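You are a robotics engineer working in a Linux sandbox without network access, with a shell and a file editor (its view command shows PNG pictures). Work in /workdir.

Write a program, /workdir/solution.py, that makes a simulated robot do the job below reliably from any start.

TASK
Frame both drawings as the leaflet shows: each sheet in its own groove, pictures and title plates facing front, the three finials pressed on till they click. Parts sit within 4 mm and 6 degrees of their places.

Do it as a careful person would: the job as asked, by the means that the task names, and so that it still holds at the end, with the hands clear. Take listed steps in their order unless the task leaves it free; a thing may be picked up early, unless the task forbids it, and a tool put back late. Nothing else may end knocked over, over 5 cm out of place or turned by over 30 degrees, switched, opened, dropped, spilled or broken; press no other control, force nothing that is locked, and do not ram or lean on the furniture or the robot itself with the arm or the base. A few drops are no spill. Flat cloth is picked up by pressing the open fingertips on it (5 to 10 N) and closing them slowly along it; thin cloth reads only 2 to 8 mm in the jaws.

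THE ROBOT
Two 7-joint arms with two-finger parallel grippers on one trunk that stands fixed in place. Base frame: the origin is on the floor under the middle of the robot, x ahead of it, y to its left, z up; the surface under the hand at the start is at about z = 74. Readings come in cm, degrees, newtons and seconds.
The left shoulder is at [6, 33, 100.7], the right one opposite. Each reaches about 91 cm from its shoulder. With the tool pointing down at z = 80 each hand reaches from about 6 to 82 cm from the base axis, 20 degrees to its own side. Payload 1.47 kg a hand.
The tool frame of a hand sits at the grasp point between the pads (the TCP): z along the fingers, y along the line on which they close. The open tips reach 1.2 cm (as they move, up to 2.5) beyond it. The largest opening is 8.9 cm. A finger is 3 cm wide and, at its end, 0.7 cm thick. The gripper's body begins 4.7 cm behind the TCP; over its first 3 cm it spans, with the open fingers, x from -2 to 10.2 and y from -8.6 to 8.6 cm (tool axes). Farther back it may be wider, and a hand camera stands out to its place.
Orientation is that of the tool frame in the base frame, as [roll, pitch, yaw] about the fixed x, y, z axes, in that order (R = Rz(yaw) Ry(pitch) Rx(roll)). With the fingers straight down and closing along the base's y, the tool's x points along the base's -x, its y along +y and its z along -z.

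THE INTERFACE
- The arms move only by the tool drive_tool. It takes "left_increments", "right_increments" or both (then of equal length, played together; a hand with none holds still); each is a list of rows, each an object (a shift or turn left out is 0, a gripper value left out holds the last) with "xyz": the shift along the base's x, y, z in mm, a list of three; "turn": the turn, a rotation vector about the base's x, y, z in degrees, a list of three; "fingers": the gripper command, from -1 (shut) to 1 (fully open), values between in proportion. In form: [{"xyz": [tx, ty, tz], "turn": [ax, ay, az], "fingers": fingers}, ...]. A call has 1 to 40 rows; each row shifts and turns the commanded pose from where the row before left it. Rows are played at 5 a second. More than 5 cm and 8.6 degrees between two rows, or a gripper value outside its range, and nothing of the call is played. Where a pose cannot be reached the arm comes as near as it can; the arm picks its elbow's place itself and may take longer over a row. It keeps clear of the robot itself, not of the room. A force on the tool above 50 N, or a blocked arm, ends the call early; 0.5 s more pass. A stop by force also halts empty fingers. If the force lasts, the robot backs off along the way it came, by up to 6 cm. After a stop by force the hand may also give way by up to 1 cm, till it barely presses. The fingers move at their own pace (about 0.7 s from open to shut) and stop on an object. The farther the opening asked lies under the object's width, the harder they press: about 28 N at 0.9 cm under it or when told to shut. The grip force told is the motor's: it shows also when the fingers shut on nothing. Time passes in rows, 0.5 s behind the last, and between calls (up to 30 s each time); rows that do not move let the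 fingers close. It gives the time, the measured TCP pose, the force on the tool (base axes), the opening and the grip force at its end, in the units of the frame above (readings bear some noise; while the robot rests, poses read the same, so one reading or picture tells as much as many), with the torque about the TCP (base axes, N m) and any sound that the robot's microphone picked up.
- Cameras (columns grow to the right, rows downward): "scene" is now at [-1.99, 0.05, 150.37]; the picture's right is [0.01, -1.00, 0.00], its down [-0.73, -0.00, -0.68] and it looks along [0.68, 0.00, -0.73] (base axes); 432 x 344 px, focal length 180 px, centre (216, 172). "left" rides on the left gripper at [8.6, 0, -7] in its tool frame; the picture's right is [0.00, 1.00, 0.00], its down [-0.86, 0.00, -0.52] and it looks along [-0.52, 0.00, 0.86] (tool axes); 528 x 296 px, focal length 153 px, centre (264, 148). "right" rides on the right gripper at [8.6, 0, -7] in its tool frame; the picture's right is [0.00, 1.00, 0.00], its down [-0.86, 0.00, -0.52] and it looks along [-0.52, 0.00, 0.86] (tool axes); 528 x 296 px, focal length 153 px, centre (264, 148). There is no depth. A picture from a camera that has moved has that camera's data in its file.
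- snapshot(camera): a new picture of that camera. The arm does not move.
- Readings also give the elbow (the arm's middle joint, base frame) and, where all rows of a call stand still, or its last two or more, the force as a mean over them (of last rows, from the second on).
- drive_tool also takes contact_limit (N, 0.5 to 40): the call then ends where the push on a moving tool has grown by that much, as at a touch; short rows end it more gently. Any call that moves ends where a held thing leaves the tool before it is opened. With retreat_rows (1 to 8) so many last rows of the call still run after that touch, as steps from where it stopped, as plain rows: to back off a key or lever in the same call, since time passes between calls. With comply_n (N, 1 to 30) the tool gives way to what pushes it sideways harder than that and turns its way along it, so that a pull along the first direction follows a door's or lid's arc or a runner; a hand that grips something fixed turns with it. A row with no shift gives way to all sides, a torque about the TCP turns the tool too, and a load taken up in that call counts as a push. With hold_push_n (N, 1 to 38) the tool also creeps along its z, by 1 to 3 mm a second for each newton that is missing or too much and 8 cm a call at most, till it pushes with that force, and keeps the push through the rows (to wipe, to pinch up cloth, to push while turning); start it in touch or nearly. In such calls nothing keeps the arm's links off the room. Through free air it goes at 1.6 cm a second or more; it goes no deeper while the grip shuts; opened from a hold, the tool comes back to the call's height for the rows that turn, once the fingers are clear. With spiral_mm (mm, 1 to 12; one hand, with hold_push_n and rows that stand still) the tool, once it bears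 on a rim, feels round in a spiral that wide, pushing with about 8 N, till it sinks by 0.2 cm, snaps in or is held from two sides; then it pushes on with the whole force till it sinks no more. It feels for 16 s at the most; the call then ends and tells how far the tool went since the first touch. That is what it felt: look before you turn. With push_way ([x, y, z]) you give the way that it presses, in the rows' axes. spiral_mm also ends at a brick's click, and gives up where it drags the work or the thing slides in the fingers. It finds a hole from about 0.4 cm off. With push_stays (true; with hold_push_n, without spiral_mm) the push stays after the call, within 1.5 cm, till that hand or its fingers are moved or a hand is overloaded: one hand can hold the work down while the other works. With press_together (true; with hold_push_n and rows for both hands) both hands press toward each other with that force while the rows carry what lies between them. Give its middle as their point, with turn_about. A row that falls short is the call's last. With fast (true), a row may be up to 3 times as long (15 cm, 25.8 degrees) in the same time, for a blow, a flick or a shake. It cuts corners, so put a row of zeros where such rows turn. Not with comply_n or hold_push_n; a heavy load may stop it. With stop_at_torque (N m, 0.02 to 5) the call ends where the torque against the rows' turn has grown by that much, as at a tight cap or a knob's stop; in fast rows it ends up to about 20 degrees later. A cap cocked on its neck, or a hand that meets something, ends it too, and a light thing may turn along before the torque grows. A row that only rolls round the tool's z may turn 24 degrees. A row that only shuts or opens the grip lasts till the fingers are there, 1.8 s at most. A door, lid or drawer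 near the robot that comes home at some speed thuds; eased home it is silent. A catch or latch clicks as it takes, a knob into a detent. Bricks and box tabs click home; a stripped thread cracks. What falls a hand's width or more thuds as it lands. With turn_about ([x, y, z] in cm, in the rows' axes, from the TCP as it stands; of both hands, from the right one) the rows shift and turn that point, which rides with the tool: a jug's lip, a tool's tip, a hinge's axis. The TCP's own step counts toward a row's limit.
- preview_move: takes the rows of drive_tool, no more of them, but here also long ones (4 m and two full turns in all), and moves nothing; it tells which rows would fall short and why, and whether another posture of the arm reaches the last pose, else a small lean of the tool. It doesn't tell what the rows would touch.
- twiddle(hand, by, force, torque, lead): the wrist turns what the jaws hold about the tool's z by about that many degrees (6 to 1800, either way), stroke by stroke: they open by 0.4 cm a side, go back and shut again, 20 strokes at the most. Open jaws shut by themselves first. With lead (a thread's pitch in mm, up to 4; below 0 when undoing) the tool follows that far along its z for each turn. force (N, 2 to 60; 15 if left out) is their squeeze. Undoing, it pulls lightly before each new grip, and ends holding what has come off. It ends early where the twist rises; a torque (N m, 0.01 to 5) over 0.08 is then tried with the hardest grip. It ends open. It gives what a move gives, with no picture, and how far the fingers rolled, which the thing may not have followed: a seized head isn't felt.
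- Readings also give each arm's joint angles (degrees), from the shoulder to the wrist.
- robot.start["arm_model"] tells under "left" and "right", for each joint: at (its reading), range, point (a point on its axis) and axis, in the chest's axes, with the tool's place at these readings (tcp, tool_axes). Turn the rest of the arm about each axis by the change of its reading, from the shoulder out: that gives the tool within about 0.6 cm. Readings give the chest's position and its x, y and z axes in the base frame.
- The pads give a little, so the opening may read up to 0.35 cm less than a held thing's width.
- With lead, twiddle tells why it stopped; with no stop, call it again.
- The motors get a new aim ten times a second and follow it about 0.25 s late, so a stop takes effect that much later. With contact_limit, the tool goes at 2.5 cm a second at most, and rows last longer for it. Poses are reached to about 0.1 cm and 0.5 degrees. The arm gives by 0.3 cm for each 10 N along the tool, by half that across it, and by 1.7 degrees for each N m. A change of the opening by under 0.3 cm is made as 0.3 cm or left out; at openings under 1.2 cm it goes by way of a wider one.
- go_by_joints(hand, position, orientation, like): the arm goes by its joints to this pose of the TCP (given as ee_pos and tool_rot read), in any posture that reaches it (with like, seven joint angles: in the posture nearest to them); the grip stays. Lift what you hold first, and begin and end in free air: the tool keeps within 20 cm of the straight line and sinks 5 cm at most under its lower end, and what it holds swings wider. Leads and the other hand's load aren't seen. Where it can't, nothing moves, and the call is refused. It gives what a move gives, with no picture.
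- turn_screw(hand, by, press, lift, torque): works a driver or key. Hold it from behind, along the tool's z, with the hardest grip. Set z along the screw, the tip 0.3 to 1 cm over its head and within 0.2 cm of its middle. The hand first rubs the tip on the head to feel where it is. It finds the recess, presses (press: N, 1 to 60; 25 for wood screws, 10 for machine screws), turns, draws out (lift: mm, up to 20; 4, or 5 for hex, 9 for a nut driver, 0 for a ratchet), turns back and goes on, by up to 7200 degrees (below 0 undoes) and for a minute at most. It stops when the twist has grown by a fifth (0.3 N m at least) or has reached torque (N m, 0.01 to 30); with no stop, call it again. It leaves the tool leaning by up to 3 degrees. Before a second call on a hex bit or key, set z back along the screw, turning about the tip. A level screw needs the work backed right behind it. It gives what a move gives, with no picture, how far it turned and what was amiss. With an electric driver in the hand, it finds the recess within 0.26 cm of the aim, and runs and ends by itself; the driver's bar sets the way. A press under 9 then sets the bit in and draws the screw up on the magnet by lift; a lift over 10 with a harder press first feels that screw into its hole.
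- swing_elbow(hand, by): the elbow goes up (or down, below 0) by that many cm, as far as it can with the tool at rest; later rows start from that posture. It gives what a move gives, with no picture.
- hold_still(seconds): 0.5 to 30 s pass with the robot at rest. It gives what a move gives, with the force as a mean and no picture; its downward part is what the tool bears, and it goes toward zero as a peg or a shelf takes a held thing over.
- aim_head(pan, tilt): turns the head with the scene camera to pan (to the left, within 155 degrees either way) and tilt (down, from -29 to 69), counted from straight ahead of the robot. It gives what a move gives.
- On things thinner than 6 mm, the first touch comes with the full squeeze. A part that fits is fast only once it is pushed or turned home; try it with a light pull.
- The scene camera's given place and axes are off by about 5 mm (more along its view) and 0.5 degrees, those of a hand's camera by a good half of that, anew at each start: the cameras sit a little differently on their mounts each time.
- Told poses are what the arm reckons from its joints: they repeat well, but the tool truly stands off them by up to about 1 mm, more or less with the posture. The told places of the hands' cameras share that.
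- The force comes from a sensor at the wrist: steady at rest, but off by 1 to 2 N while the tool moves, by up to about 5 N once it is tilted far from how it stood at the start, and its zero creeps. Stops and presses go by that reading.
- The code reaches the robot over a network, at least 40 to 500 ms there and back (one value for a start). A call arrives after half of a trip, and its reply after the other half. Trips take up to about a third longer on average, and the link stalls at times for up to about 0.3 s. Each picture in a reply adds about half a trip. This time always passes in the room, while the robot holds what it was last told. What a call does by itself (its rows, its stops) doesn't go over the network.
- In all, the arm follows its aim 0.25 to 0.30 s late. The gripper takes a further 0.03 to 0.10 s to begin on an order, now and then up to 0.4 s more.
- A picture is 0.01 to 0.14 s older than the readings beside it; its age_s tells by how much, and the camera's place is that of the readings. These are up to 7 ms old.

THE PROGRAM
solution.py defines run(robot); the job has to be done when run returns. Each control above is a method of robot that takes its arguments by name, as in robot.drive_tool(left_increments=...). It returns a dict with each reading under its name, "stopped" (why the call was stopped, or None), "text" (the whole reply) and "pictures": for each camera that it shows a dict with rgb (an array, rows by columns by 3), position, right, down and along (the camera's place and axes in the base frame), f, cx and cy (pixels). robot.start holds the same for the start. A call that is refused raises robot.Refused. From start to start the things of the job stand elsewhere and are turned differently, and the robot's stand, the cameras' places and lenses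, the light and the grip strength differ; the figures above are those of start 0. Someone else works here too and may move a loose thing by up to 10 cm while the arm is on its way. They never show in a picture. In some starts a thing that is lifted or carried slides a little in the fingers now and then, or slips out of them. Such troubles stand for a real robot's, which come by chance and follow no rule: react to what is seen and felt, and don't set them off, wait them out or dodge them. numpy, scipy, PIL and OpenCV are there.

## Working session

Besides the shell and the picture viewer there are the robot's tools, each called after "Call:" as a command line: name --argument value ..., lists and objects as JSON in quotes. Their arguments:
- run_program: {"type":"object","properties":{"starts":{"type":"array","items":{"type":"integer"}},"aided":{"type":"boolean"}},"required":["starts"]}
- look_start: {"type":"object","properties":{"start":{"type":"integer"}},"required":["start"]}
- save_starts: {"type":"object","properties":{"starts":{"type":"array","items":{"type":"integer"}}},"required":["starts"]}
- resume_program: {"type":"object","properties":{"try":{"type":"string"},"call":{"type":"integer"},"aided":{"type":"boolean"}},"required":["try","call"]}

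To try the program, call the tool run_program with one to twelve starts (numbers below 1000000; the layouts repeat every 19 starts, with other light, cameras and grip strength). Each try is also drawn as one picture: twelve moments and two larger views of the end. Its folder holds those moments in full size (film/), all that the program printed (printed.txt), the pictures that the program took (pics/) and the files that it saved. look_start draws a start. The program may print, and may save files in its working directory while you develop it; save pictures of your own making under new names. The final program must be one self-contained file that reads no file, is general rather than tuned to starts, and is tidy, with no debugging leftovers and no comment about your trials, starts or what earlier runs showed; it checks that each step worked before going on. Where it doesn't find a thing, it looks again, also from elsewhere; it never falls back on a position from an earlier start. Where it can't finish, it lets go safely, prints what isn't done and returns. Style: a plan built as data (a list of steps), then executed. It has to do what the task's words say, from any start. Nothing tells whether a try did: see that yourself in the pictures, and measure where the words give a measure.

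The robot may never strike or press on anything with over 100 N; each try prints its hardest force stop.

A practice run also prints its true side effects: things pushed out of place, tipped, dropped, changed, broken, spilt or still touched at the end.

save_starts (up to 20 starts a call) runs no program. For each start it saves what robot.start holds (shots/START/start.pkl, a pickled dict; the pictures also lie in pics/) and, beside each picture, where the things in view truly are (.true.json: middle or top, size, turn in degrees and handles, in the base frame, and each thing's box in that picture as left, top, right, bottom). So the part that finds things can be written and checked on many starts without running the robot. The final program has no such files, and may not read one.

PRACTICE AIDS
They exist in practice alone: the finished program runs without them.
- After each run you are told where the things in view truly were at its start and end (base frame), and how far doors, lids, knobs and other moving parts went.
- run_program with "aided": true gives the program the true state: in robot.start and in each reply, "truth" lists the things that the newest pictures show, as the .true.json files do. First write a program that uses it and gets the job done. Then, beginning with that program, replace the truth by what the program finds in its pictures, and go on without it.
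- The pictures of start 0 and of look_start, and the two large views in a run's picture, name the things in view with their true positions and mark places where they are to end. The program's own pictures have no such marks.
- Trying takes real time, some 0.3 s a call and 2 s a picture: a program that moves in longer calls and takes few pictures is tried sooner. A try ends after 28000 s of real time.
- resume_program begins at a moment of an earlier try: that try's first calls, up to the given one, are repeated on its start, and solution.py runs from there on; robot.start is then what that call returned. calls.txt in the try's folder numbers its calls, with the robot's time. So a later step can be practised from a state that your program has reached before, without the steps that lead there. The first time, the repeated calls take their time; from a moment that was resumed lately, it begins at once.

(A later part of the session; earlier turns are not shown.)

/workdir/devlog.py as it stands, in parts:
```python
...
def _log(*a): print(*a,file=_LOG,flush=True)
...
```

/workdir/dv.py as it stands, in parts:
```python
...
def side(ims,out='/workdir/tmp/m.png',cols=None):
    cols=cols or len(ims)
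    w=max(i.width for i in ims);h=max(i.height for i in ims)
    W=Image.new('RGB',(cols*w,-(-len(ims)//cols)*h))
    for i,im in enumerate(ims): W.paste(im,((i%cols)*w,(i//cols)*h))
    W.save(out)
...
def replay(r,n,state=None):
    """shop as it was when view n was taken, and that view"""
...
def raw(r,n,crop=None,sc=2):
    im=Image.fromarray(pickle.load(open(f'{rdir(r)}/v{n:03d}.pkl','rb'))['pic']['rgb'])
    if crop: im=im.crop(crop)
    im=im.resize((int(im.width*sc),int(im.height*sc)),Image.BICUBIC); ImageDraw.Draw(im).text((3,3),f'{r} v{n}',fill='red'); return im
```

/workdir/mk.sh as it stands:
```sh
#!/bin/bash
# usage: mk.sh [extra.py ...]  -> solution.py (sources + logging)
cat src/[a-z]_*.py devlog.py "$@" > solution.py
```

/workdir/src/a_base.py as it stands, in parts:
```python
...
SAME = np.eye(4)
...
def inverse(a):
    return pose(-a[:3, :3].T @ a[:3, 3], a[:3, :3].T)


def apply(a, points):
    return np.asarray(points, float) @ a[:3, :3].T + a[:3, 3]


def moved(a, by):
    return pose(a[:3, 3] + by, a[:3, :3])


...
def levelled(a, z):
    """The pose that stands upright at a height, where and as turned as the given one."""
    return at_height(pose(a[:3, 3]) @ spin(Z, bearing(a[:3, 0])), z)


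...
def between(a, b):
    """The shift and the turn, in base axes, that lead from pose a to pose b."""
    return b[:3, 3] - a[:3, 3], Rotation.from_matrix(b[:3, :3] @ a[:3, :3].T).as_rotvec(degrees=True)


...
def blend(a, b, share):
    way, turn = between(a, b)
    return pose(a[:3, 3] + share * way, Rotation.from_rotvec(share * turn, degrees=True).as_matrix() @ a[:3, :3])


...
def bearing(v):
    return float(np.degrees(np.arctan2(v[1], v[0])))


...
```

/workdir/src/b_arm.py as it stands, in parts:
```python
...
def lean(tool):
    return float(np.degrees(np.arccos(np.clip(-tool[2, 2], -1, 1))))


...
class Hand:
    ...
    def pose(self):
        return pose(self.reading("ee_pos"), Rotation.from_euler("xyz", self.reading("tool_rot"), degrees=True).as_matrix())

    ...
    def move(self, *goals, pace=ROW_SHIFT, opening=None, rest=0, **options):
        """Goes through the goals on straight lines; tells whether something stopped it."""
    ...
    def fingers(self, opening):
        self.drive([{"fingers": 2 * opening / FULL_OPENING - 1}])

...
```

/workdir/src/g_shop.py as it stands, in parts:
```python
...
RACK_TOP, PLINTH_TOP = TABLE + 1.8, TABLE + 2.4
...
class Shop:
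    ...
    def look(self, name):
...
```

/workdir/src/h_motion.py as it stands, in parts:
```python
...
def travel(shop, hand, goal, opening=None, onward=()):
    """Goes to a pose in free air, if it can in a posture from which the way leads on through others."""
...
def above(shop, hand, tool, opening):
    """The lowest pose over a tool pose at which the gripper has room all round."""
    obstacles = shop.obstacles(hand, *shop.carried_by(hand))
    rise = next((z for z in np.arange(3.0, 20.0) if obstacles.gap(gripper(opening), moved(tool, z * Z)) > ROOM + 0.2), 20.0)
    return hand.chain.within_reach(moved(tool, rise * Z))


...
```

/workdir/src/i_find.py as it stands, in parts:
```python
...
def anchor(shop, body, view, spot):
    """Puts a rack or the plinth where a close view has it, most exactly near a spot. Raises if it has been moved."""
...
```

```bash
cd /workdir && python3 sumlog.py 019 && cat dv.py res.py sumlog.py ed.py
```

```text
019_start0 find t:23 set th:9 lpost:23/p2 rpost:28/p1 mpost:28/p2/s0.3 lbacki:20/p1 rbacki:21/p1 ldrawi:21 rdrawi:21 lmount:22 rmount:22/s1.3 lpane:21/s0.5 rpane:21/s0.8 rail:19 rfinia:39/p2/R Prfini:10/p1 mfinia:18/p1 Pmfini:10/p1 lfinia:17/p1 Plfini:11/p1 lplate:17 rplate:19 take t:4
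019_start10 find t:23 set th:9 lpost:20 rpost:21 mpost:21 lbacki:20/p1 rbacki:21/p1 ldrawi:21 rdrawi:25/p1 lmount:21 rmount:21 lpane:22/s1.5 rpane:21/s2.8 rail:19 rfinia:36/p3 Prfini:9/p1 mfinia:18/p1 Pmfini:11/p1 lfinia:51/p3 Plfini:9/p1 lplate:18/R rplate:24/p2 take t:1
019_start15 find t:23 set th:25/p1/DROP/R/FAIL
019_start18 find t:23 set th:9 lpost:24 rpost:21/p1/s0.3 mpost:37/p4/s0.3 lbacki:20 rbacki:24/p2 ldrawi:22 rdrawi:21 lmount:21 rmount:21 lpane:21/s0.4 rpane:21 rail:19 rfinia:17 Prfini:10/p1 mfinia:18/p1 Pmfini:9/p1 lfinia:51/p3 Plfini:10/p1 lplate:25/p2 rplate:17 take t:4
019_start2 find t:23 set th:9 lpost:23/p2 rpost:24/p1 mpost:27/p2 lbacki:20 rbacki:21/p1 ldrawi:21 rdrawi:21 lmount:22 rmount:21 lpane:21 rpane:22/s0.4 rail:19 rfinia:17/p1 Prfini:11/p1 mfinia:18/p1 Pmfini:11/p1 lfinia:17/p1 Plfini:10/p1 lplate:25/p2 rplate:17 take t:4
019_start3 find t:24 set th:10 lpost:26/p2/s0.6 rpost:64/p1/s0.9/R mpost:27/p2 lbacki:20 rbacki:24/p2 ldrawi:22 rdrawi:21 lmount:21/s1.3 rmount:22 lpane:21 rpane:21/s1.3 rail:19 rfinia:36/p2 Prfini:11/p1 mfinia:18/p1 Pmfini:11/p1 lfinia:17/p1 Plfini:9/p1 lplate:18/p1/s0.4 rplate:21 take t:4
019_start4 find t:23 set th:9 lpost:72/p4/DROP/R/FAIL
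019_start6 find t:23 set th:13/R lpost:20 rpost:21 mpost:27/p2/s0.3 lbacki:20/p1 rbacki:21/p1/s1.6 ldrawi:21 rdrawi:21 lmount:21 rmount:22 lpane:22/s0.4 rpane:21/s1.2 rail:19 rfinia:17/p1 Prfini:9/p1 mfinia:18/p1 Pmfini:11/p1 lfinia:13/R/FAIL
019_start8 find t:18/R/FAIL
019_start9 find t:23 set th:9 lpost:20 rpost:25/p1/s0.3 mpost:25/p1 lbacki:20/p1 rbacki:21/p1 ldrawi:21 rdrawi:21 lmount:22 rmount:21 lpane:21 rpane:22/s0.9 rail:19 rfinia:17/p1 Prfini:9/p1 mfinia:19/p1 Pmfini:10/p1 lfinia:21 Plfini:11/p1 lplate:19 rplate:32/p5 take t:4
# offline development helpers
import glob,pickle,json,sys,time
src=''.join(open(f).read() for f in sorted(glob.glob('/workdir/src/[a-z]_*.py')))
exec(compile(src,'all','exec'),globals())
from PIL import Image, ImageDraw
np.set_printoptions(precision=2,suppress=True,linewidth=200)
def rundir(s): return f'/workdir/runs/{"013" if s<10 else "014"}_start{s}'
def toolpose(last,side): return pose(last[side+'_ee_pos'],Rotation.from_euler('xyz',last[side+'_tool_rot'],degrees=True).as_matrix())
def loadview(f,cam):
    o=pickle.load(open(f,'rb')); last=o['last']
    scr=[Placed(gripper(last[s+'_opening']),toolpose(last,s)) for s in('left','right')]
    v=View(cam,o['pic'],scr); v.last=last; v.truth=o['truth']; v.file=f
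    return v
def overlay(v,things,others=(),crop=None,sc=3,col='lime',at=None,label=None):
    l,t,r,b=crop or (0,0,*v.size)
    im=Image.fromarray(v.rgb.astype(np.uint8)).crop((l,t,r,b)).resize((int((r-l)*sc),int((b-t)*sc)),Image.BICUBIC); D=ImageDraw.Draw(im)
    for th in things:
        p=v.probe([th],[x for x in things if x is not th]+list(others),2)
        if p is None: continue
        for px,n,ln in zip(p.pixels,p.normals,p.lengths):
            d=n[::-1]*(-1,1)*ln*2.2; a=(px-d-(l,t))*sc; e=(px+d-(l,t))*sc
            D.line([*a,*e],fill=col)
    if label: D.text((3,3),label,fill='red')
    return im
def side(ims,out='/workdir/tmp/m.png',cols=None):
    cols=cols or len(ims)
    w=max(i.width for i in ims);h=max(i.height for i in ims)
    W=Image.new('RGB',(cols*w,-(-len(ims)//cols)*h))
    for i,im in enumerate(ims): W.paste(im,((i%cols)*w,(i//cols)*h))
    W.save(out)
def truths(s):
    T={}
    for f in glob.glob(rundir(s)+'/*.pkl'):
        for t in pickle.load(open(f,'rb'))['truth']: T[(t['name'],tuple(t['centre']))]=t
    return list(T.values())
def true_rack(T,sign):
    t=[t for t in T if ('pot s' if sign>0 else 'leaf s') in t['name']][0]; b=[t for t in T if 'backing' in t['name'] and t['centre'][1]*sign>0][0]
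    R=spin(Z,t['yaw']+90); return pose(np.array(t['centre'][:2]+[75.8])-apply(R,[-10.5,6*sign,0]),R[:3,:3])
def true_plinth(T):
    t=[t for t in T if 'plinth' in t['name']][0]; return pose(t['centre'][:2]+[76.4])@spin(Z,t['yaw'])
def restore(sh,st):
    B={b.name:b for b in [sh.plinth,*sh.racks.values(),*sh.parts.values()]}; B.update(sh.hands)
    for n,(pl,car,ls,*gr) in st['bodies'].items():
        B[n].gripped,B[n].doubt=(gr+[None,None])[:2]; B[n].place=pl; B[n].carrier=B.get(car); B[n].last_seen=ls
    for n,(o,w) in st['cams'].items(): sh.cameras[n].offset=o; sh.cameras[n].white=w
    for n,a in st['aims'].items(): sh.hands[n].aim=a
def rdir(r): return glob.glob(f'/workdir/runs/{r}')[0] if '_' in str(r) else glob.glob(f'/workdir/runs/{int(r):03d}_*')[0]
def replay(r,n,state=None):
    """shop as it was when view n was taken, and that view"""
    d=rdir(r); o=pickle.load(open(f'{d}/v{n:03d}.pkl','rb'))
    class Rb:
        start=pickle.load(open(f'{d}/start.pkl','rb'))
        class Refused(Exception): pass
        def snapshot(self,camera): return {'pictures':{camera:o['pic']}}
    sh=Shop(Rb()); sh.link.last=dict(o['last']); restore(sh,o['state']); v=sh.look(o['cam']); v.truth=o['truth']; v.n=n
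    if state is not None: restore(sh,pickle.load(open(f'{d}/state_c{state}.pkl','rb')))
    return sh,v
def setpose(sh,h,g,q=None):
    q=h.rest if q is None else q
    l=sh.link.last; l[h.side+'_ee_pos']=g[:3,3]; l[h.side+'_tool_rot']=Rotation.from_matrix(g[:3,:3]).as_euler('xyz',degrees=True); l[h.side+'_joint angles']=q; h.aim=g
def parked(sh):
    for h in sh.hands.values(): setpose(sh,h,h.park)
def raw(r,n,crop=None,sc=2):
    im=Image.fromarray(pickle.load(open(f'{rdir(r)}/v{n:03d}.pkl','rb'))['pic']['rgb'])
    if crop: im=im.crop(crop)
    im=im.resize((int(im.width*sc),int(im.height*sc)),Image.BICUBIC); ImageDraw.Draw(im).text((3,3),f'{r} v{n}',fill='red'); return im
# usage: res.py RUN "step words" -> writes tmp/extra.py, prints the call number
import sys,glob,re,pickle
d=glob.glob(f'/workdir/runs/{sys.argv[1]}')[0]
m=re.search(r'STEP ('+sys.argv[2]+r'[^\n]*) c(\d+)',open(d+'/log.txt').read())
open('/workdir/tmp/extra.py','w').write(f'_FROM[:]=[{m[1]!r},{open(f"{d}/state_c{m[2]}.pkl","rb").read()!r}]; _N[1]={m[2]}\n')
print(d.split('/')[-1],m[1],'call',m[2])
import sys,re,glob
for d in sorted(glob.glob(f'/workdir/runs/{sys.argv[1]}*')):
    L=open(d+'/log.txt').read(); o=[]
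    for blk in L.split('STEP ')[1:]:
        name=blk.split('\n')[0]; name=re.sub(r' c\d+$','',name).replace('fit the ','').replace('left ','l').replace('right ','r').replace('middle ','m').replace('press the ','P').replace(' home','').replace('title ','')
        n=len(re.findall(r'^   c',blk,re.M)); pk=len(re.findall('stopped in row \d+ \(\w+ hand\): the force',blk))
        sl=[float(x) for x in re.findall(r'measure .*? moved in tool \[\s*\S+\s+\S+\s+(\S+)',blk)]
        o.append(f"{name[:6]}:{n}"+(f'/p{pk}' if pk else '')+(f'/s{max(sl):.1f}' if sl and max(sl)>0.3 else '')+('/DROP' if 'held thing' in blk else '')+('/R' if 'REGAIN' in blk else '')+('/FAIL' if 'FAILED' in blk else ''))
    print(d.split('/')[-1],' '.join(o))
def sub(f,a,b,n=1):
    f=f if '/' in f or f=='devlog.py' or f=='dv.py' else 'src/'+f
    s=open(f).read(); assert a in s,(f,a[:80]); open(f,'w').write(s.replace(a,b) if n==0 else s.replace(a,b,n))
def fn(f,name,new):
    """replace a top-level def/class by name"""
    import re
    f='src/'+f; s=open(f).read()
    m=re.search(r'^(def|class) '+name+r'\b.*?(?=^\S|\Z)',s,re.S|re.M); assert m,(f,name)
    end=m.end()
    if s[end:end+1]==')': raise Exception('odd')
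    open(f,'w').write((s[:m.start()]+(new.strip('\n')+'\n\n\n' if new else '')+s[end:]).rstrip('\n')+'\n')/workdir/sumlog.py:6: SyntaxWarning: invalid escape sequence '\d'
  n=len(re.findall(r'^   c',blk,re.M)); pk=len(re.findall('stopped in row \d+ \(\w+ hand\): the force',blk))
```

View /workdir/runs/019_start0/film.png

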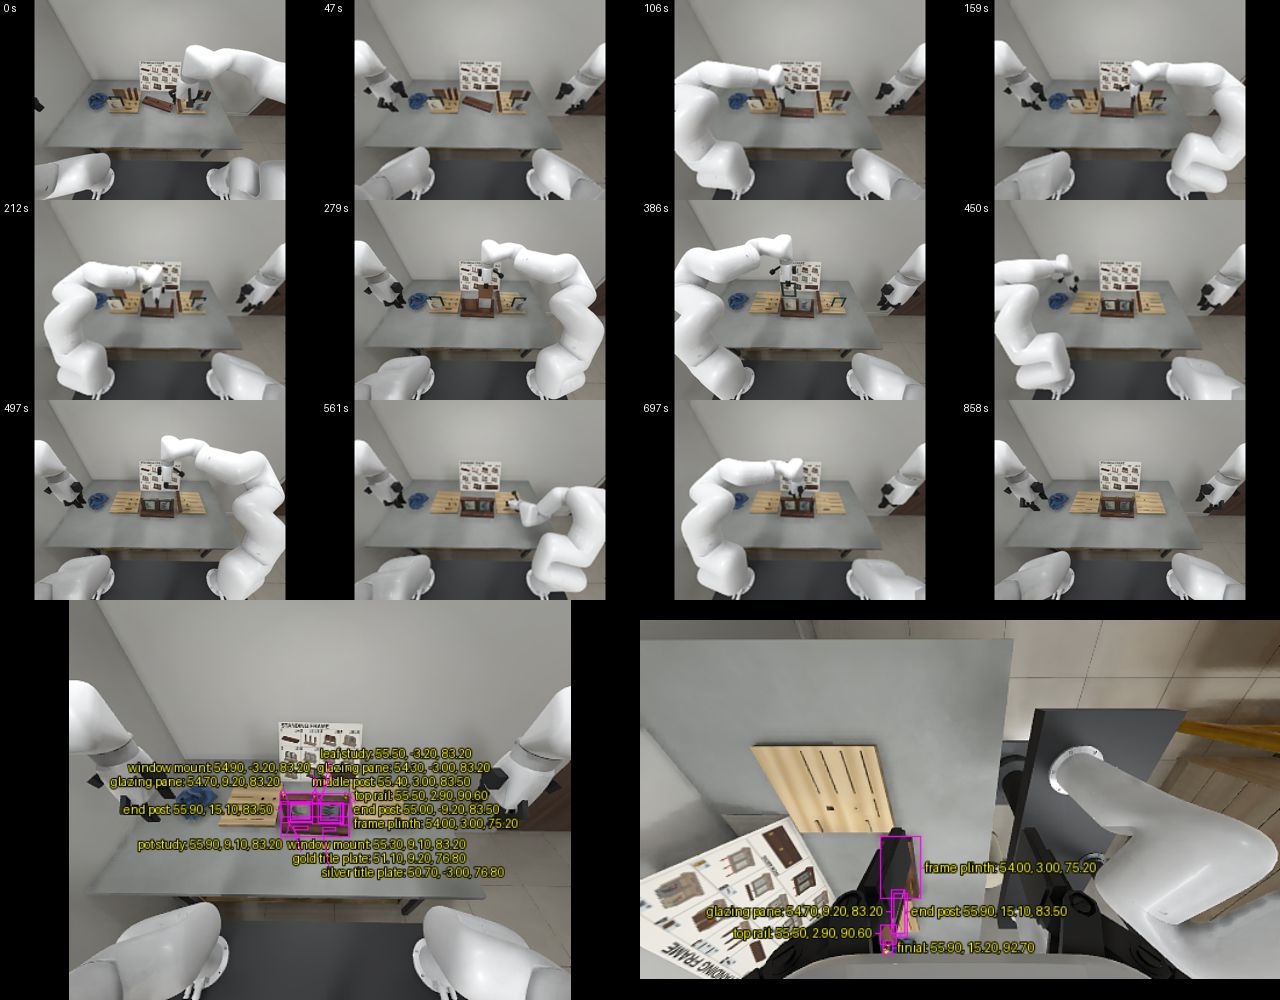

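```bash
cd /workdir && grep -n -B14 -A12 "REGAIN" runs/019_start0/log.txt | cut -c1-200 | head -70; echo ======; grep -n -A40 "STEP fit the left finial" runs/019_start6/log.txt | cut -c1-200 | head -60
```

```text
483-   c300 t548.6 drive r n13 [61.52, -24.63, 83.98] F [-0.1, 0.4, 0.0] op 8.88  
484-   c301 view 86 right
485-   c302 t552.9 drive r n15 [63.33, -24.66, 83.81] F [-0.4, 0.3, 0.0] op 8.88  
486-   c303 view 87 right
487- best_way_round right finial 0.82 [ 61.8  -24.78  76.85] up [-1.    0.04  0.09] [0.1s]
488- inspect right finial True err [ -0.2  -47.98  -0.45] yaw -45.8 tilt 0 [0.3s]
489- best_carry right cost 65.4 hold 7 w 1.9 cam 24 lean 55 -> -17 30 floor 0.0 [3.9s]
490-   c304 t561.1 drive r n13 [59.89, -25.24, 82.86] F [-0.3, 0.6, 0.0] op 3.67  
491-   c305 view 88 right
492-   c306 t563.0 drive r n3 [59.82, -25.31, 81.66] F [-0.6, 0.4, -0.1] op 3.67  
493-   c307 t565.0 drive r n6 [60.11, -25.43, 78.83] F [-0.2, 0.3, -0.3] op 3.67  
494-   c308 t566.5 drive r n1 [60.1, -25.41, 78.84] F [-0.2, 0.3, -0.1] op 1.91  
495-   c309 t567.9 drive r n3 [60.11, -25.36, 80.8] F [-0.1, 0.3, -0.4] op 1.91  
496- !insert: the right hand finds no way to [ 57. -10.  99.]
497: REGAIN
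498-   c310 t570.2 drive r n1 [60.13, -25.36, 81.34] F [-0.4, 0.2, -0.5] op 1.91  
499-   c311 t575.9 drive r n24 [36.16, -32.09, 81.91] F [-0.4, 0.2, -0.4] op 1.91  
500-   c312 t580.7 drive r n20 [36.24, -32.16, 77.46] F [-0.3, 0.0, -0.1] op 1.91 stopped in row 20 (right hand): the force on  
501-   c313 t582.0 drive r n1 [36.21, -32.15, 77.46] F [-0.4, 0.1, -0.3] op 3.89  
502-   c314 t583.4 drive r n3 [36.17, -32.09, 78.93] F [-0.3, 0.2, 0.0] op 3.89  
503-   c315 t584.6 drive r n2 [36.18, -32.09, 81.93] F [-0.5, 0.3, -0.4] op 3.89  
504-   c316 t588.5 drive r n15 [34.07, -42.11, 110.03] F [-0.4, 0.1, -0.3] op 3.89  
505-   c317 t595.8 go_by r n0 [33.98, -42.04, 110.04] F [-0.6, 0.0, -0.1] op 3.89  
506-   c318 t600.3 drive r n15 [39.87, -32.02, 82.5] F [-0.2, 0.0, -0.2] op 8.88  
507-   c319 view 89 right
508-   c320 t605.0 drive r n15 [38.09, -30.25, 82.47] F [-0.3, -0.1, -0.2] op 8.88  
509-   c321 view 90 right
======
560:STEP fit the left finial c347
561-   c348 t568.4 drive l n12 [60.0, 28.03, 84.0] F [0.8, 0.3, 0.1] op 8.88  
562-   c349 view 96 left
563-   c350 t572.3 drive l n15 [60.94, 29.63, 83.79] F [0.6, 0.2, -0.1] op 8.88  
564-   c351 view 97 left
565- best_way_round left finial 0.79 [60.03 28.16 76.79] up [-1.    0.03  0.09] [0.1s]
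566- inspect left finial True err [-0.07  0.06  0.09] yaw 122.5 tilt 85 [0.3s]
567- best_carry left cost 51.6 hold 7 w 1.9 cam 13 lean 40 -> 59 45 floor 0.1 [5.4s]
568-   c352 t583.0 drive l n12 [58.83, 27.94, 82.95] F [0.7, 0.4, -0.2] op 3.74  
569-   c353 view 98 left
570-   c354 t584.5 drive l n3 [58.76, 27.92, 81.77] F [0.9, 0.4, 0.3] op 3.74  
571-   c355 t586.5 drive l n6 [58.75, 27.89, 78.95] F [0.6, 0.5, 0.1] op 3.74  
572-   c356 t587.7 drive l n1 [58.75, 27.9, 78.95] F [0.7, 0.4, 0.0] op 1.89  
573-   c357 t589.0 drive l n3 [58.7, 27.9, 80.96] F [0.8, 0.6, -0.3] op 1.89  
574- !insert: the left hand finds no way to [57. 17. 98.]
575- REGAIN
576-   c358 t590.6 drive l n1 [58.72, 27.9, 81.53] F [0.9, 0.3, -0.2] op 1.89  
577- best_carry left cost 29.8 hold 0 w 1.9 cam 4 lean 28 -> 44 60 floor 0.2 [15.7s]
578-   c359 t609.3 drive l n6 [58.93, 27.74, 83.22] F [0.7, 0.2, -0.1] op 3.63  
579-   c360 view 99 left
580-Traceback (most recent call last):
581-  File "solution.py", line 1941, in run
582-    try: _run(robot)
583-         ~~~~^^^^^^^
584-  File "solution.py", line 1862, in run
585-    if not attempt(shop, step):
586-           ~~~~~~~^^^^^^^^^^^^
587-  File "solution.py", line 1931, in attempt
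588-    ok=_attempt(shop,step); _log('DONE' if ok else 'FAILED',step.words)
589-  File "solution.py", line 1848, in attempt
590-    step.action(shop, *step.arguments)
591-    ~~~~~~~~~~~^^^^^^^^^^^^^^^^^^^^^^^
592-  File "solution.py", line 1768, in fit_part
593-    take(shop, part, carry)
594-    ~~~~^^^^^^^^^^^^^^^^^^^
595-  File "solution.py", line 1633, in take
596-    confirm(shop, part, shop.look(hand.side))
597-    ~~~~~~~^^^^^^^^^^^^^^^^^^^^^^^^^^^^^^^^^^
598-  File "solution.py", line 1616, in confirm
599-    anchor(shop, part.carrier, view, part.middle)
600-    ~~~~~~^^^^^^^^^^^^^^^^^^^^^^^^^^^^^^^^^^^^^^^
```

```bash
cd /workdir && grep -n -A75 "STEP set the plinth" runs/019_start15/log.txt | cut -c1-200; echo =====; grep -n -A28 "STEP set the plinth" runs/019_start6/log.txt | cut -c1-200
```

```text
53:STEP set the plinth ready c23
54- best_shove right cost 0 n 14/14 to [51.25 -1.25 76.4 ] -90 [0.3s]
55-   c24 t68.9 drive r n39 [57.01, -7.49, 81.63] F [0.1, 0.1, -0.2] op 6.19  
56-   c25 view 12 right
57- anchor plinth share 0.74 len 109 at [57.55 -5.54 76.42] -16.4 err [-0.15  0.06  0.02] yaw 0.6 tilt 0 [0.0s]
58-   c26 t70.4 drive r n1 [57.09, -7.49, 79.66] F [0.3, 0.6, -0.2] op 6.19  
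59-   c27 t72.0 drive r n4 [57.1, -7.58, 78.68] F [0.0, 0.2, 0.0] op 6.19  
60-   c28 t74.0 drive r n1 [57.1, -7.57, 78.67] F [0.2, -0.4, 0.3] op 5.05  
61-   c29 t77.5 drive r n13 [52.44, -4.33, 79.28] F [-0.2, -0.1, 0.2] op 0.0 stopped in row 9 (right hand): the held thing 
62-   c30 t79.2 drive r n1 [52.57, -4.36, 79.21] F [0.0, 0.0, 0.0] op 6.16  
63-   c31 t80.6 drive r n3 [52.56, -4.38, 86.3] F [-0.1, 0.1, -0.1] op 6.16  
64-   c32 view 13 right
65- !anchor: the plinth is not where it was
66- REGAIN
67-   c33 t88.8 drive r n33 [33.93, -41.87, 109.99] F [0.1, 0.1, 0.0] op 6.16  
68-   c34 view 14 scene
69- find_stand plinth True [54.66 -3.51 76.4 ] -39.6 [0.2s]
70- best_shove right cost 2 n 9/9 to [51.25 -1.25 76.4 ] -90 [0.4s]
71-   c35 t97.9 drive r n33 [53.14, -4.98, 81.45] F [0.7, -0.3, -0.1] op 6.16  
72-   c36 view 15 right
73- anchor plinth share 0.75 len 105 at [54.53 -3.53 76.48] -39.6 err [-0.17  0.07  0.08] yaw 0.4 tilt 0 [0.1s]
74-   c37 t99.4 drive r n1 [52.98, -5.01, 79.49] F [0.4, -0.2, 0.0] op 6.16  
75-   c38 t101.4 drive r n4 [53.08, -5.07, 78.61] F [2.3, -0.5, 0.5] op 6.19 stopped in row 4 (right hand): the force on t 
76-   c39 t103.2 drive r n1 [53.06, -4.98, 78.72] F [4.1, 0.2, 0.9] op 5.05  
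77-   c40 t105.6 drive r n8 [50.65, -2.85, 79.25] F [-1.0, 0.6, 2.6] op 0.0 stopped in row 6 (right hand): the held thing 
78-   c41 t107.7 drive r n1 [50.68, -2.81, 79.26] F [0.2, -0.2, -0.1] op 6.23  
79-   c42 t109.1 drive r n3 [50.68, -2.95, 86.15] F [0.5, -0.1, -0.3] op 6.23  
80-   c43 view 16 right
81- !anchor: the plinth is not where it was
82- REGAIN
83-   c44 t114.6 drive r n23 [35.75, -38.16, 107.57] F [0.5, 0.0, -0.2] op 6.23  
84-   c45 t115.7 drive r n1 [35.69, -38.2, 110.12] F [0.5, -0.3, -0.1] op 6.23  
85-   c46 t116.7 drive r n2 [35.55, -38.58, 110.08] F [0.5, 0.1, 0.3] op 6.23  
86-   c47 t122.5 go_by r n0 [34.01, -41.98, 110.04] F [0.4, 0.0, -0.2] op 6.23  
87-   c48 view 17 scene
88- find_stand plinth True [53.43 -1.22 76.4 ] -52.0 [0.2s]
89-FAILED set the plinth ready
=====
51:STEP set the plinth ready c23
52- best_shove left cost 2 n 15/15 to [54.    3.06 76.4 ] -90 [0.2s]
53-   c24 t61.8 drive l n39 [63.92, 3.36, 81.63] F [-0.1, 0.0, 0.2] op 6.22  
54-   c25 view 12 left
55- !anchor: the plinth is not where it was
56- REGAIN
57-   c26 t70.8 drive l n39 [34.09, 41.88, 110.11] F [0.2, -0.2, -0.2] op 6.22  
58-   c27 view 13 scene
59- find_stand plinth True [58.97  8.67 76.4 ] -153.0 [0.2s]
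60- best_shove left cost 2 n 15/15 to [54.    3.06 76.4 ] -90 [0.2s]
61-   c28 t75.6 drive l n16 [58.16, 10.42, 81.53] F [0.1, -0.1, 0.1] op 6.22  
62-   c29 view 14 left
63- anchor plinth share 0.79 len 106 at [59.07  8.53 76.41] -152.7 err [-0.03  0.03  0.01] yaw 0.3 tilt 0 [0.1s]
64-   c30 t76.9 drive l n1 [58.22, 10.3, 79.47] F [0.2, 0.0, -0.4] op 6.22  
65-   c31 t78.4 drive l n4 [58.26, 10.3, 78.53] F [0.2, -0.1, 0.1] op 6.22  
66-   c32 t80.2 drive l n1 [58.27, 10.34, 78.54] F [0.3, 0.4, 0.1] op 5.03  
67-   c33 t85.3 drive l n14 [52.01, 3.08, 78.49] F [-1.3, 0.4, -0.2] op 5.07  
68-   c34 t86.4 drive l n1 [52.05, 3.07, 78.58] F [0.2, -0.2, 0.0] op 6.25  
69-   c35 t87.7 drive l n3 [51.98, 3.04, 85.57] F [0.2, 0.1, -0.2] op 6.25  
70-   c36 view 15 left
71- anchor plinth share 0.77 len 96 at [53.98  3.09 76.38] -90.9 err [-0.12  0.19 -0.02] yaw 0.1 tilt 0 [0.1s]
72-DONE set the plinth ready
73-STEP fit the left post c36
74- best_carry left cost 1.8 hold 0 w 3.0 cam 90 lean 0 -> 89 0 floor 0.0 [0.1s]
75-   c37 t91.3 drive l n13 [69.07, 29.02, 94.48] F [0.1, 0.2, 0.1] op 5.25  
76-   c38 view 16 left
77- anchor left rack share 0.65 len 349 at [66.9  32.98 75.83] 0.2  [0.2s]
78- presence left post 0.78 [0.0s]
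79-   c39 t93.0 drive l n3 [69.06, 28.88, 93.35] F [0.3, 0.1, 0.1] op 5.25  
```

```bash
cd /workdir && cat > tmp/a.py <<'E'
from dv import *
for n in (12,13,15,16):
    sh,v=replay('019_start15',n); h=sh.hands['right']; print(n,h.joints,h.pose[:3,3],h.aim[:3,3],between(h.aim,h.pose), bearing(h.pose[:3,0]),lean(h.pose))
print(h.chain.low,h.chain.high)
side([raw('019_start15',n,sc=1.5) for n in (12,13,15,16)],cols=2)
E
./py tmp/a.py; grep -n "c29\|c40" -A3 runs/019_start15/calls.txt | cut -c1-600 | head; sed -n 29p runs/019_start15/calls.txt | cut -c1-900
```

```text
12 [  24.5   50.2   -8.4   68.    22.9   88.3 -151.9] [57.01 -7.49 81.63] [57.02 -7.48 81.53] (array([-0.01, -0.01,  0.1 ]), array([ 0.25, -0.07, -0.04])) 163.6 30.00136031844561
13 [  30.2   25.1  -10.7  104.2   38.9   62.6 -121.5] [52.56 -4.38 86.3 ] [52.44 -4.33 86.28] (array([ 0.12, -0.05,  0.02]), array([ 0.04, -0.08, -0.15])) 119.99999999999999 29.80137135071164
15 [ 24.9  26.   16.2 113.3 -52.3  48.5 -63.3] [53.14 -4.98 81.45] [53.28 -5.07 81.53] (array([-0.14,  0.09, -0.08]), array([-0.07,  0.05,  0.32])) 140.8 30.000151149563308
16 [ 31.3  28.9  16.2  98.5 -37.5  71.6 -46.4] [50.68 -2.95 86.15] [50.65 -2.85 86.25] (array([ 0.03, -0.1 , -0.1 ]), array([ 0.09, -0.24, -0.25])) 110.49999999999997 30.229373606118372
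[-173. -114. -173.   35. -173.  -93. -173.] [173. 116. 173. 179. 173. 176. 173.]
29 77.5 s drive_tool
```

View /workdir/tmp/m.png

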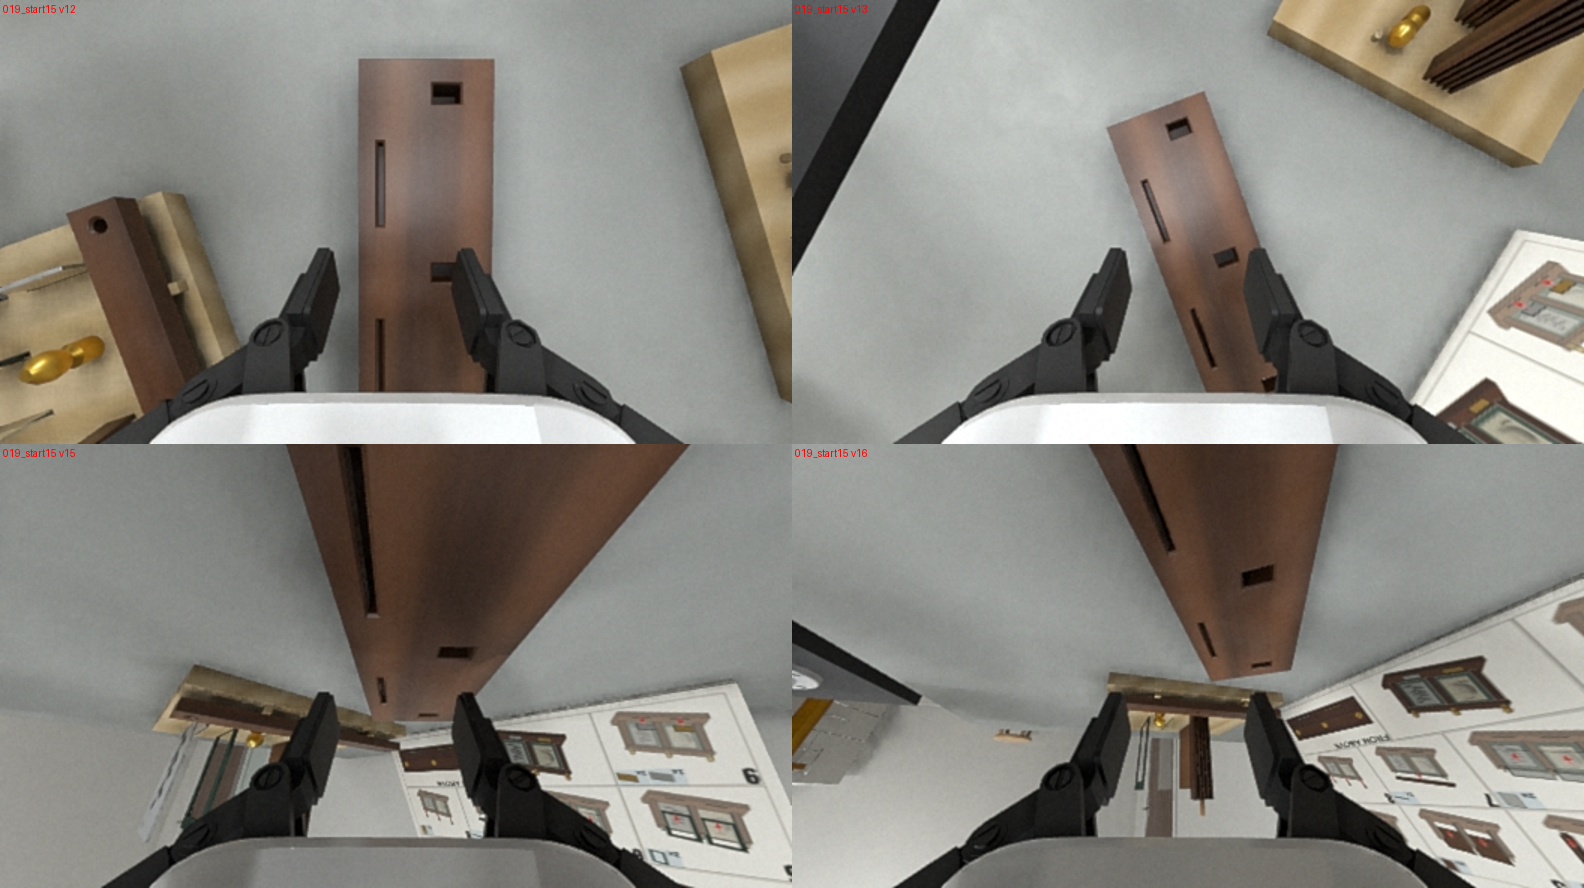

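```bash
cd /workdir && python3 res.py 019_start15 "set the plinth" && cat > tmp/x.py <<'E'
def shove_plinth(shop, hand, hold, course):
    plinth = shop.plinth
    travel(shop, hand, above(shop, hand, course[0] @ hold.tool, hold.opening), hold.opening, [at @ hold.tool for at in course[::4]])
    anchor(shop, plinth, shop.look(hand.side), apply(course[0] @ hold.tool, 2 * Z))
    error = inverse(course[0]) @ levelled(plinth.pose, PLINTH_TOP)
    tools = [at @ blend(error, SAME, min(i / 6, 1)) @ hold.tool for i, at in enumerate(course)]
    hand.move(moved(tools[0], 1.0 * Z))
    hand.move(tools[0], pace=0.25, contact_limit=3)
    hand.fingers(0); shop.look(hand.side)
    for t in tools[1:9]:
        try: hand.move(t, contact_limit=25)
        except Slipped: break
        l=shop.link.last
        _log('     aim',hand.aim[:3,3],between(hand.aim,hand.pose),l['right_torque'],l['right_gripper_force'],hand.joints)
        shop.look(hand.side)
    raise SystemExit
E
./mk.sh tmp/extra.py tmp/x.py
```

```text
019_start15 set the plinth ready call 23
```

Call:
resume_program --try "019_start15" --call 23 --aided true

```text
start 15: the program ran to its end; ended at 80 s after 22 calls; force stops 0; side effects: fr plinth is still touched; picture: runs/020_start15/film.png
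truly, at the start (base frame, cm): frame plinth middle [57.7, -5.6, 75.2], turned -17.0 degrees; end post middle [63.9, 27.1, 82.9], turned -88.0 degrees; middle post middle [64.2, 21.3, 82.9], turned -88.0 degrees; end post middle [63.2, -29.5, 82.9], turned 93.0 degrees; glazing pane middle [60.1, 37.0, 81.1], turned -88.0 degrees; window mount middle [55.4, 36.8, 81.2], turned -88.0 degrees; pot study middle [51.1, 36.6, 81.1], turned -88.0 degrees; backing board middle [64.6, 37.1, 81.1], turned -88.0 degrees; gold title plate middle [51.5, 26.6, 76.4], turned -88.0 degrees; glazing pane middle [60.2, -39.7, 81.1], turned -87.0 degrees; window mount middle [55.5, -39.9, 81.2], turned -87.0 degrees; leaf study middle [51.2, -40.1, 81.1], turned -87.0 degrees; backing board middle [64.7, -39.4, 81.1], turned -87.0 degrees; silver title plate middle [50.7, -30.1, 76.4], turned -87.0 degrees; top rail middle [60.9, -23.7, 77.2], turned 3.0 degrees; finial middle [58.5, 28.5, 76.7], turned 38.0 degrees
truly, at the end (base frame, cm): frame plinth middle [53.7, -2.9, 75.2], turned -60.0 degrees; end post middle [63.9, 27.1, 82.9], turned -88.0 degrees; middle post middle [64.2, 21.3, 82.9], turned -88.0 degrees; end post middle [63.2, -29.5, 82.9], turned 93.0 degrees; glazing pane middle [60.1, 37.0, 81.1], turned -88.0 degrees; window mount middle [55.4, 36.8, 81.2], turned -88.0 degrees; pot study middle [51.1, 36.6, 81.1], turned -88.0 degrees; backing board middle [64.6, 37.1, 81.1], turned -88.0 degrees; gold title plate middle [51.5, 26.6, 76.4], turned -88.0 degrees; glazing pane middle [60.2, -39.7, 81.1], turned -87.0 degrees; window mount middle [55.5, -39.9, 81.2], turned -87.0 degrees; leaf study middle [51.2, -40.1, 81.1], turned -87.0 degrees; backing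 board middle [64.7, -39.4, 81.1], turned -87.0 degrees; silver title plate middle [50.7, -30.1, 76.4], turned -87.0 degrees; top rail middle [60.9, -23.7, 77.2], turned 3.0 degrees; finial middle [58.5, 28.5, 76.7], turned 38.0 degrees
calls 45 views 10 cpu 2
```

```bash
cd /workdir && cut -c1-220 runs/020_start15/log.txt; ./py - <<'E'
from dv import *
side([raw('020_start15',n,crop=(150,60,400,296),sc=2) for n in (2,3,5,7,9,10)],cols=3)
E
```

```text
STEP set the plinth ready c23
 best_shove right cost 0 n 14/14 to [51.25 -1.25 76.4 ] -90 [0.3s]
   c24 t59.7 drive r n39 [57.0, -7.48, 81.59] F [0.2, 0.2, -0.1] op 6.19  
   c25 view 1 right
 anchor plinth share 0.75 len 108 at [57.57 -5.55 76.42] -16.4 err [-0.13  0.05  0.02] yaw 0.6 tilt 0 [0.0s]
   c26 t61.2 drive r n1 [57.05, -7.59, 79.67] F [-0.3, 0.0, 0.2] op 6.19  
   c27 t62.8 drive r n4 [57.1, -7.55, 78.64] F [0.1, 0.2, -0.4] op 6.19  
   c28 t64.6 drive r n1 [57.1, -7.54, 78.61] F [-0.4, -1.6, 0.4] op 5.05  
   c29 view 2 right
   c30 t66.2 drive r n1 [56.4, -7.2, 78.56] F [1.8, 0.2, 0.1] op 5.09  
     aim [56.35 -7.16 78.53] (array([ 0.05, -0.04,  0.03]), array([-0. , -0. ,  0.5])) [0.18, -0.19, 0.27] 28.2 [  24.5   50.    -7.8   73.7   25.    81.9 -149.4]
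   c31 view 3 right
   c32 t68.6 drive r n1 [55.65, -6.68, 78.58] F [-0.8, -1.2, -1.1] op 5.09  
     aim [55.67 -6.74 78.53] (array([-0.02,  0.06,  0.05]), array([-0.06,  0.26,  0.06])) [-0.03, 0.06, 0.02] 27.6 [  24.9   47.2   -8.    79.    27.6   78.3 -145.5]
   c33 view 4 right
   c34 t70.2 drive r n1 [55.1, -6.26, 78.58] F [0.2, 0.2, -0.1] op 5.09  
     aim [55.   -6.3  78.53] (array([0.1 , 0.04, 0.05]), array([0.04, 0.21, 0.28])) [0.03, 0.02, 0.25] 27.9 [  25.4   44.5   -8.1   84.    30.1   74.5 -142.3]
   c35 view 5 right
   c36 t71.8 drive r n1 [54.34, -5.81, 78.55] F [0.3, 0.3, -0.2] op 5.09  
     aim [54.34 -5.85 78.53] (array([-0.  ,  0.04,  0.02]), array([ 0.06,  0.08, -0.  ])) [-0.01, -0.02, 0.13] 28.0 [  26.    41.5   -8.1   89.5   32.8   70.1 -138.9]
   c37 view 6 right
   c38 t73.4 drive r n1 [53.79, -5.37, 78.57] F [0.5, -0.7, 0.0] op 5.09  
     aim [53.7  -5.38 78.53] (array([0.09, 0.01, 0.04]), array([0.08, 0.2 , 0.11])) [-0.02, 0.02, 0.08] 27.6 [  28.2   39.4  -10.2   93.7   36.5   67.1 -136.4]
   c39 view 7 right
   c40 t75.0 drive r n1 [53.1, -4.83, 78.56] F [-0.3, -0.3, -0.2] op 5.09  
     aim [53.08 -4.89 78.53] (array([0.02, 0.06, 0.03]), array([0.08, 0.06, 0.33])) [0.02, 0.05, 0.2] 27.7 [  29.1   36.9  -10.1   98.3   39.2   63.  -133.3]
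   c41 view 8 right
   c42 t77.3 drive r n1 [52.46, -4.23, 78.59] F [0.5, 0.0, -0.8] op 5.09  
     aim [52.47 -4.41 78.53] (array([-0.01,  0.18,  0.06]), array([-0.06,  0.27,  0.13])) [-0.07, 0.08, 0.0] 28.4 [  30.2   34.5  -10.   102.6   42.    58.9 -129.7]
   c43 view 9 right
   c44 t79.7 drive r n1 [51.91, -3.89, 78.63] F [0.1, -0.1, -1.0] op 5.09  
     aim [51.87 -3.91 78.53] (array([0.04, 0.02, 0.1 ]), array([-0.21,  0.18, -0.01])) [0.0, 0.13, 0.01] 27.9 [  31.2   32.2   -9.9  106.7   44.6   54.7 -126.4]
   c45 view 10 right
```

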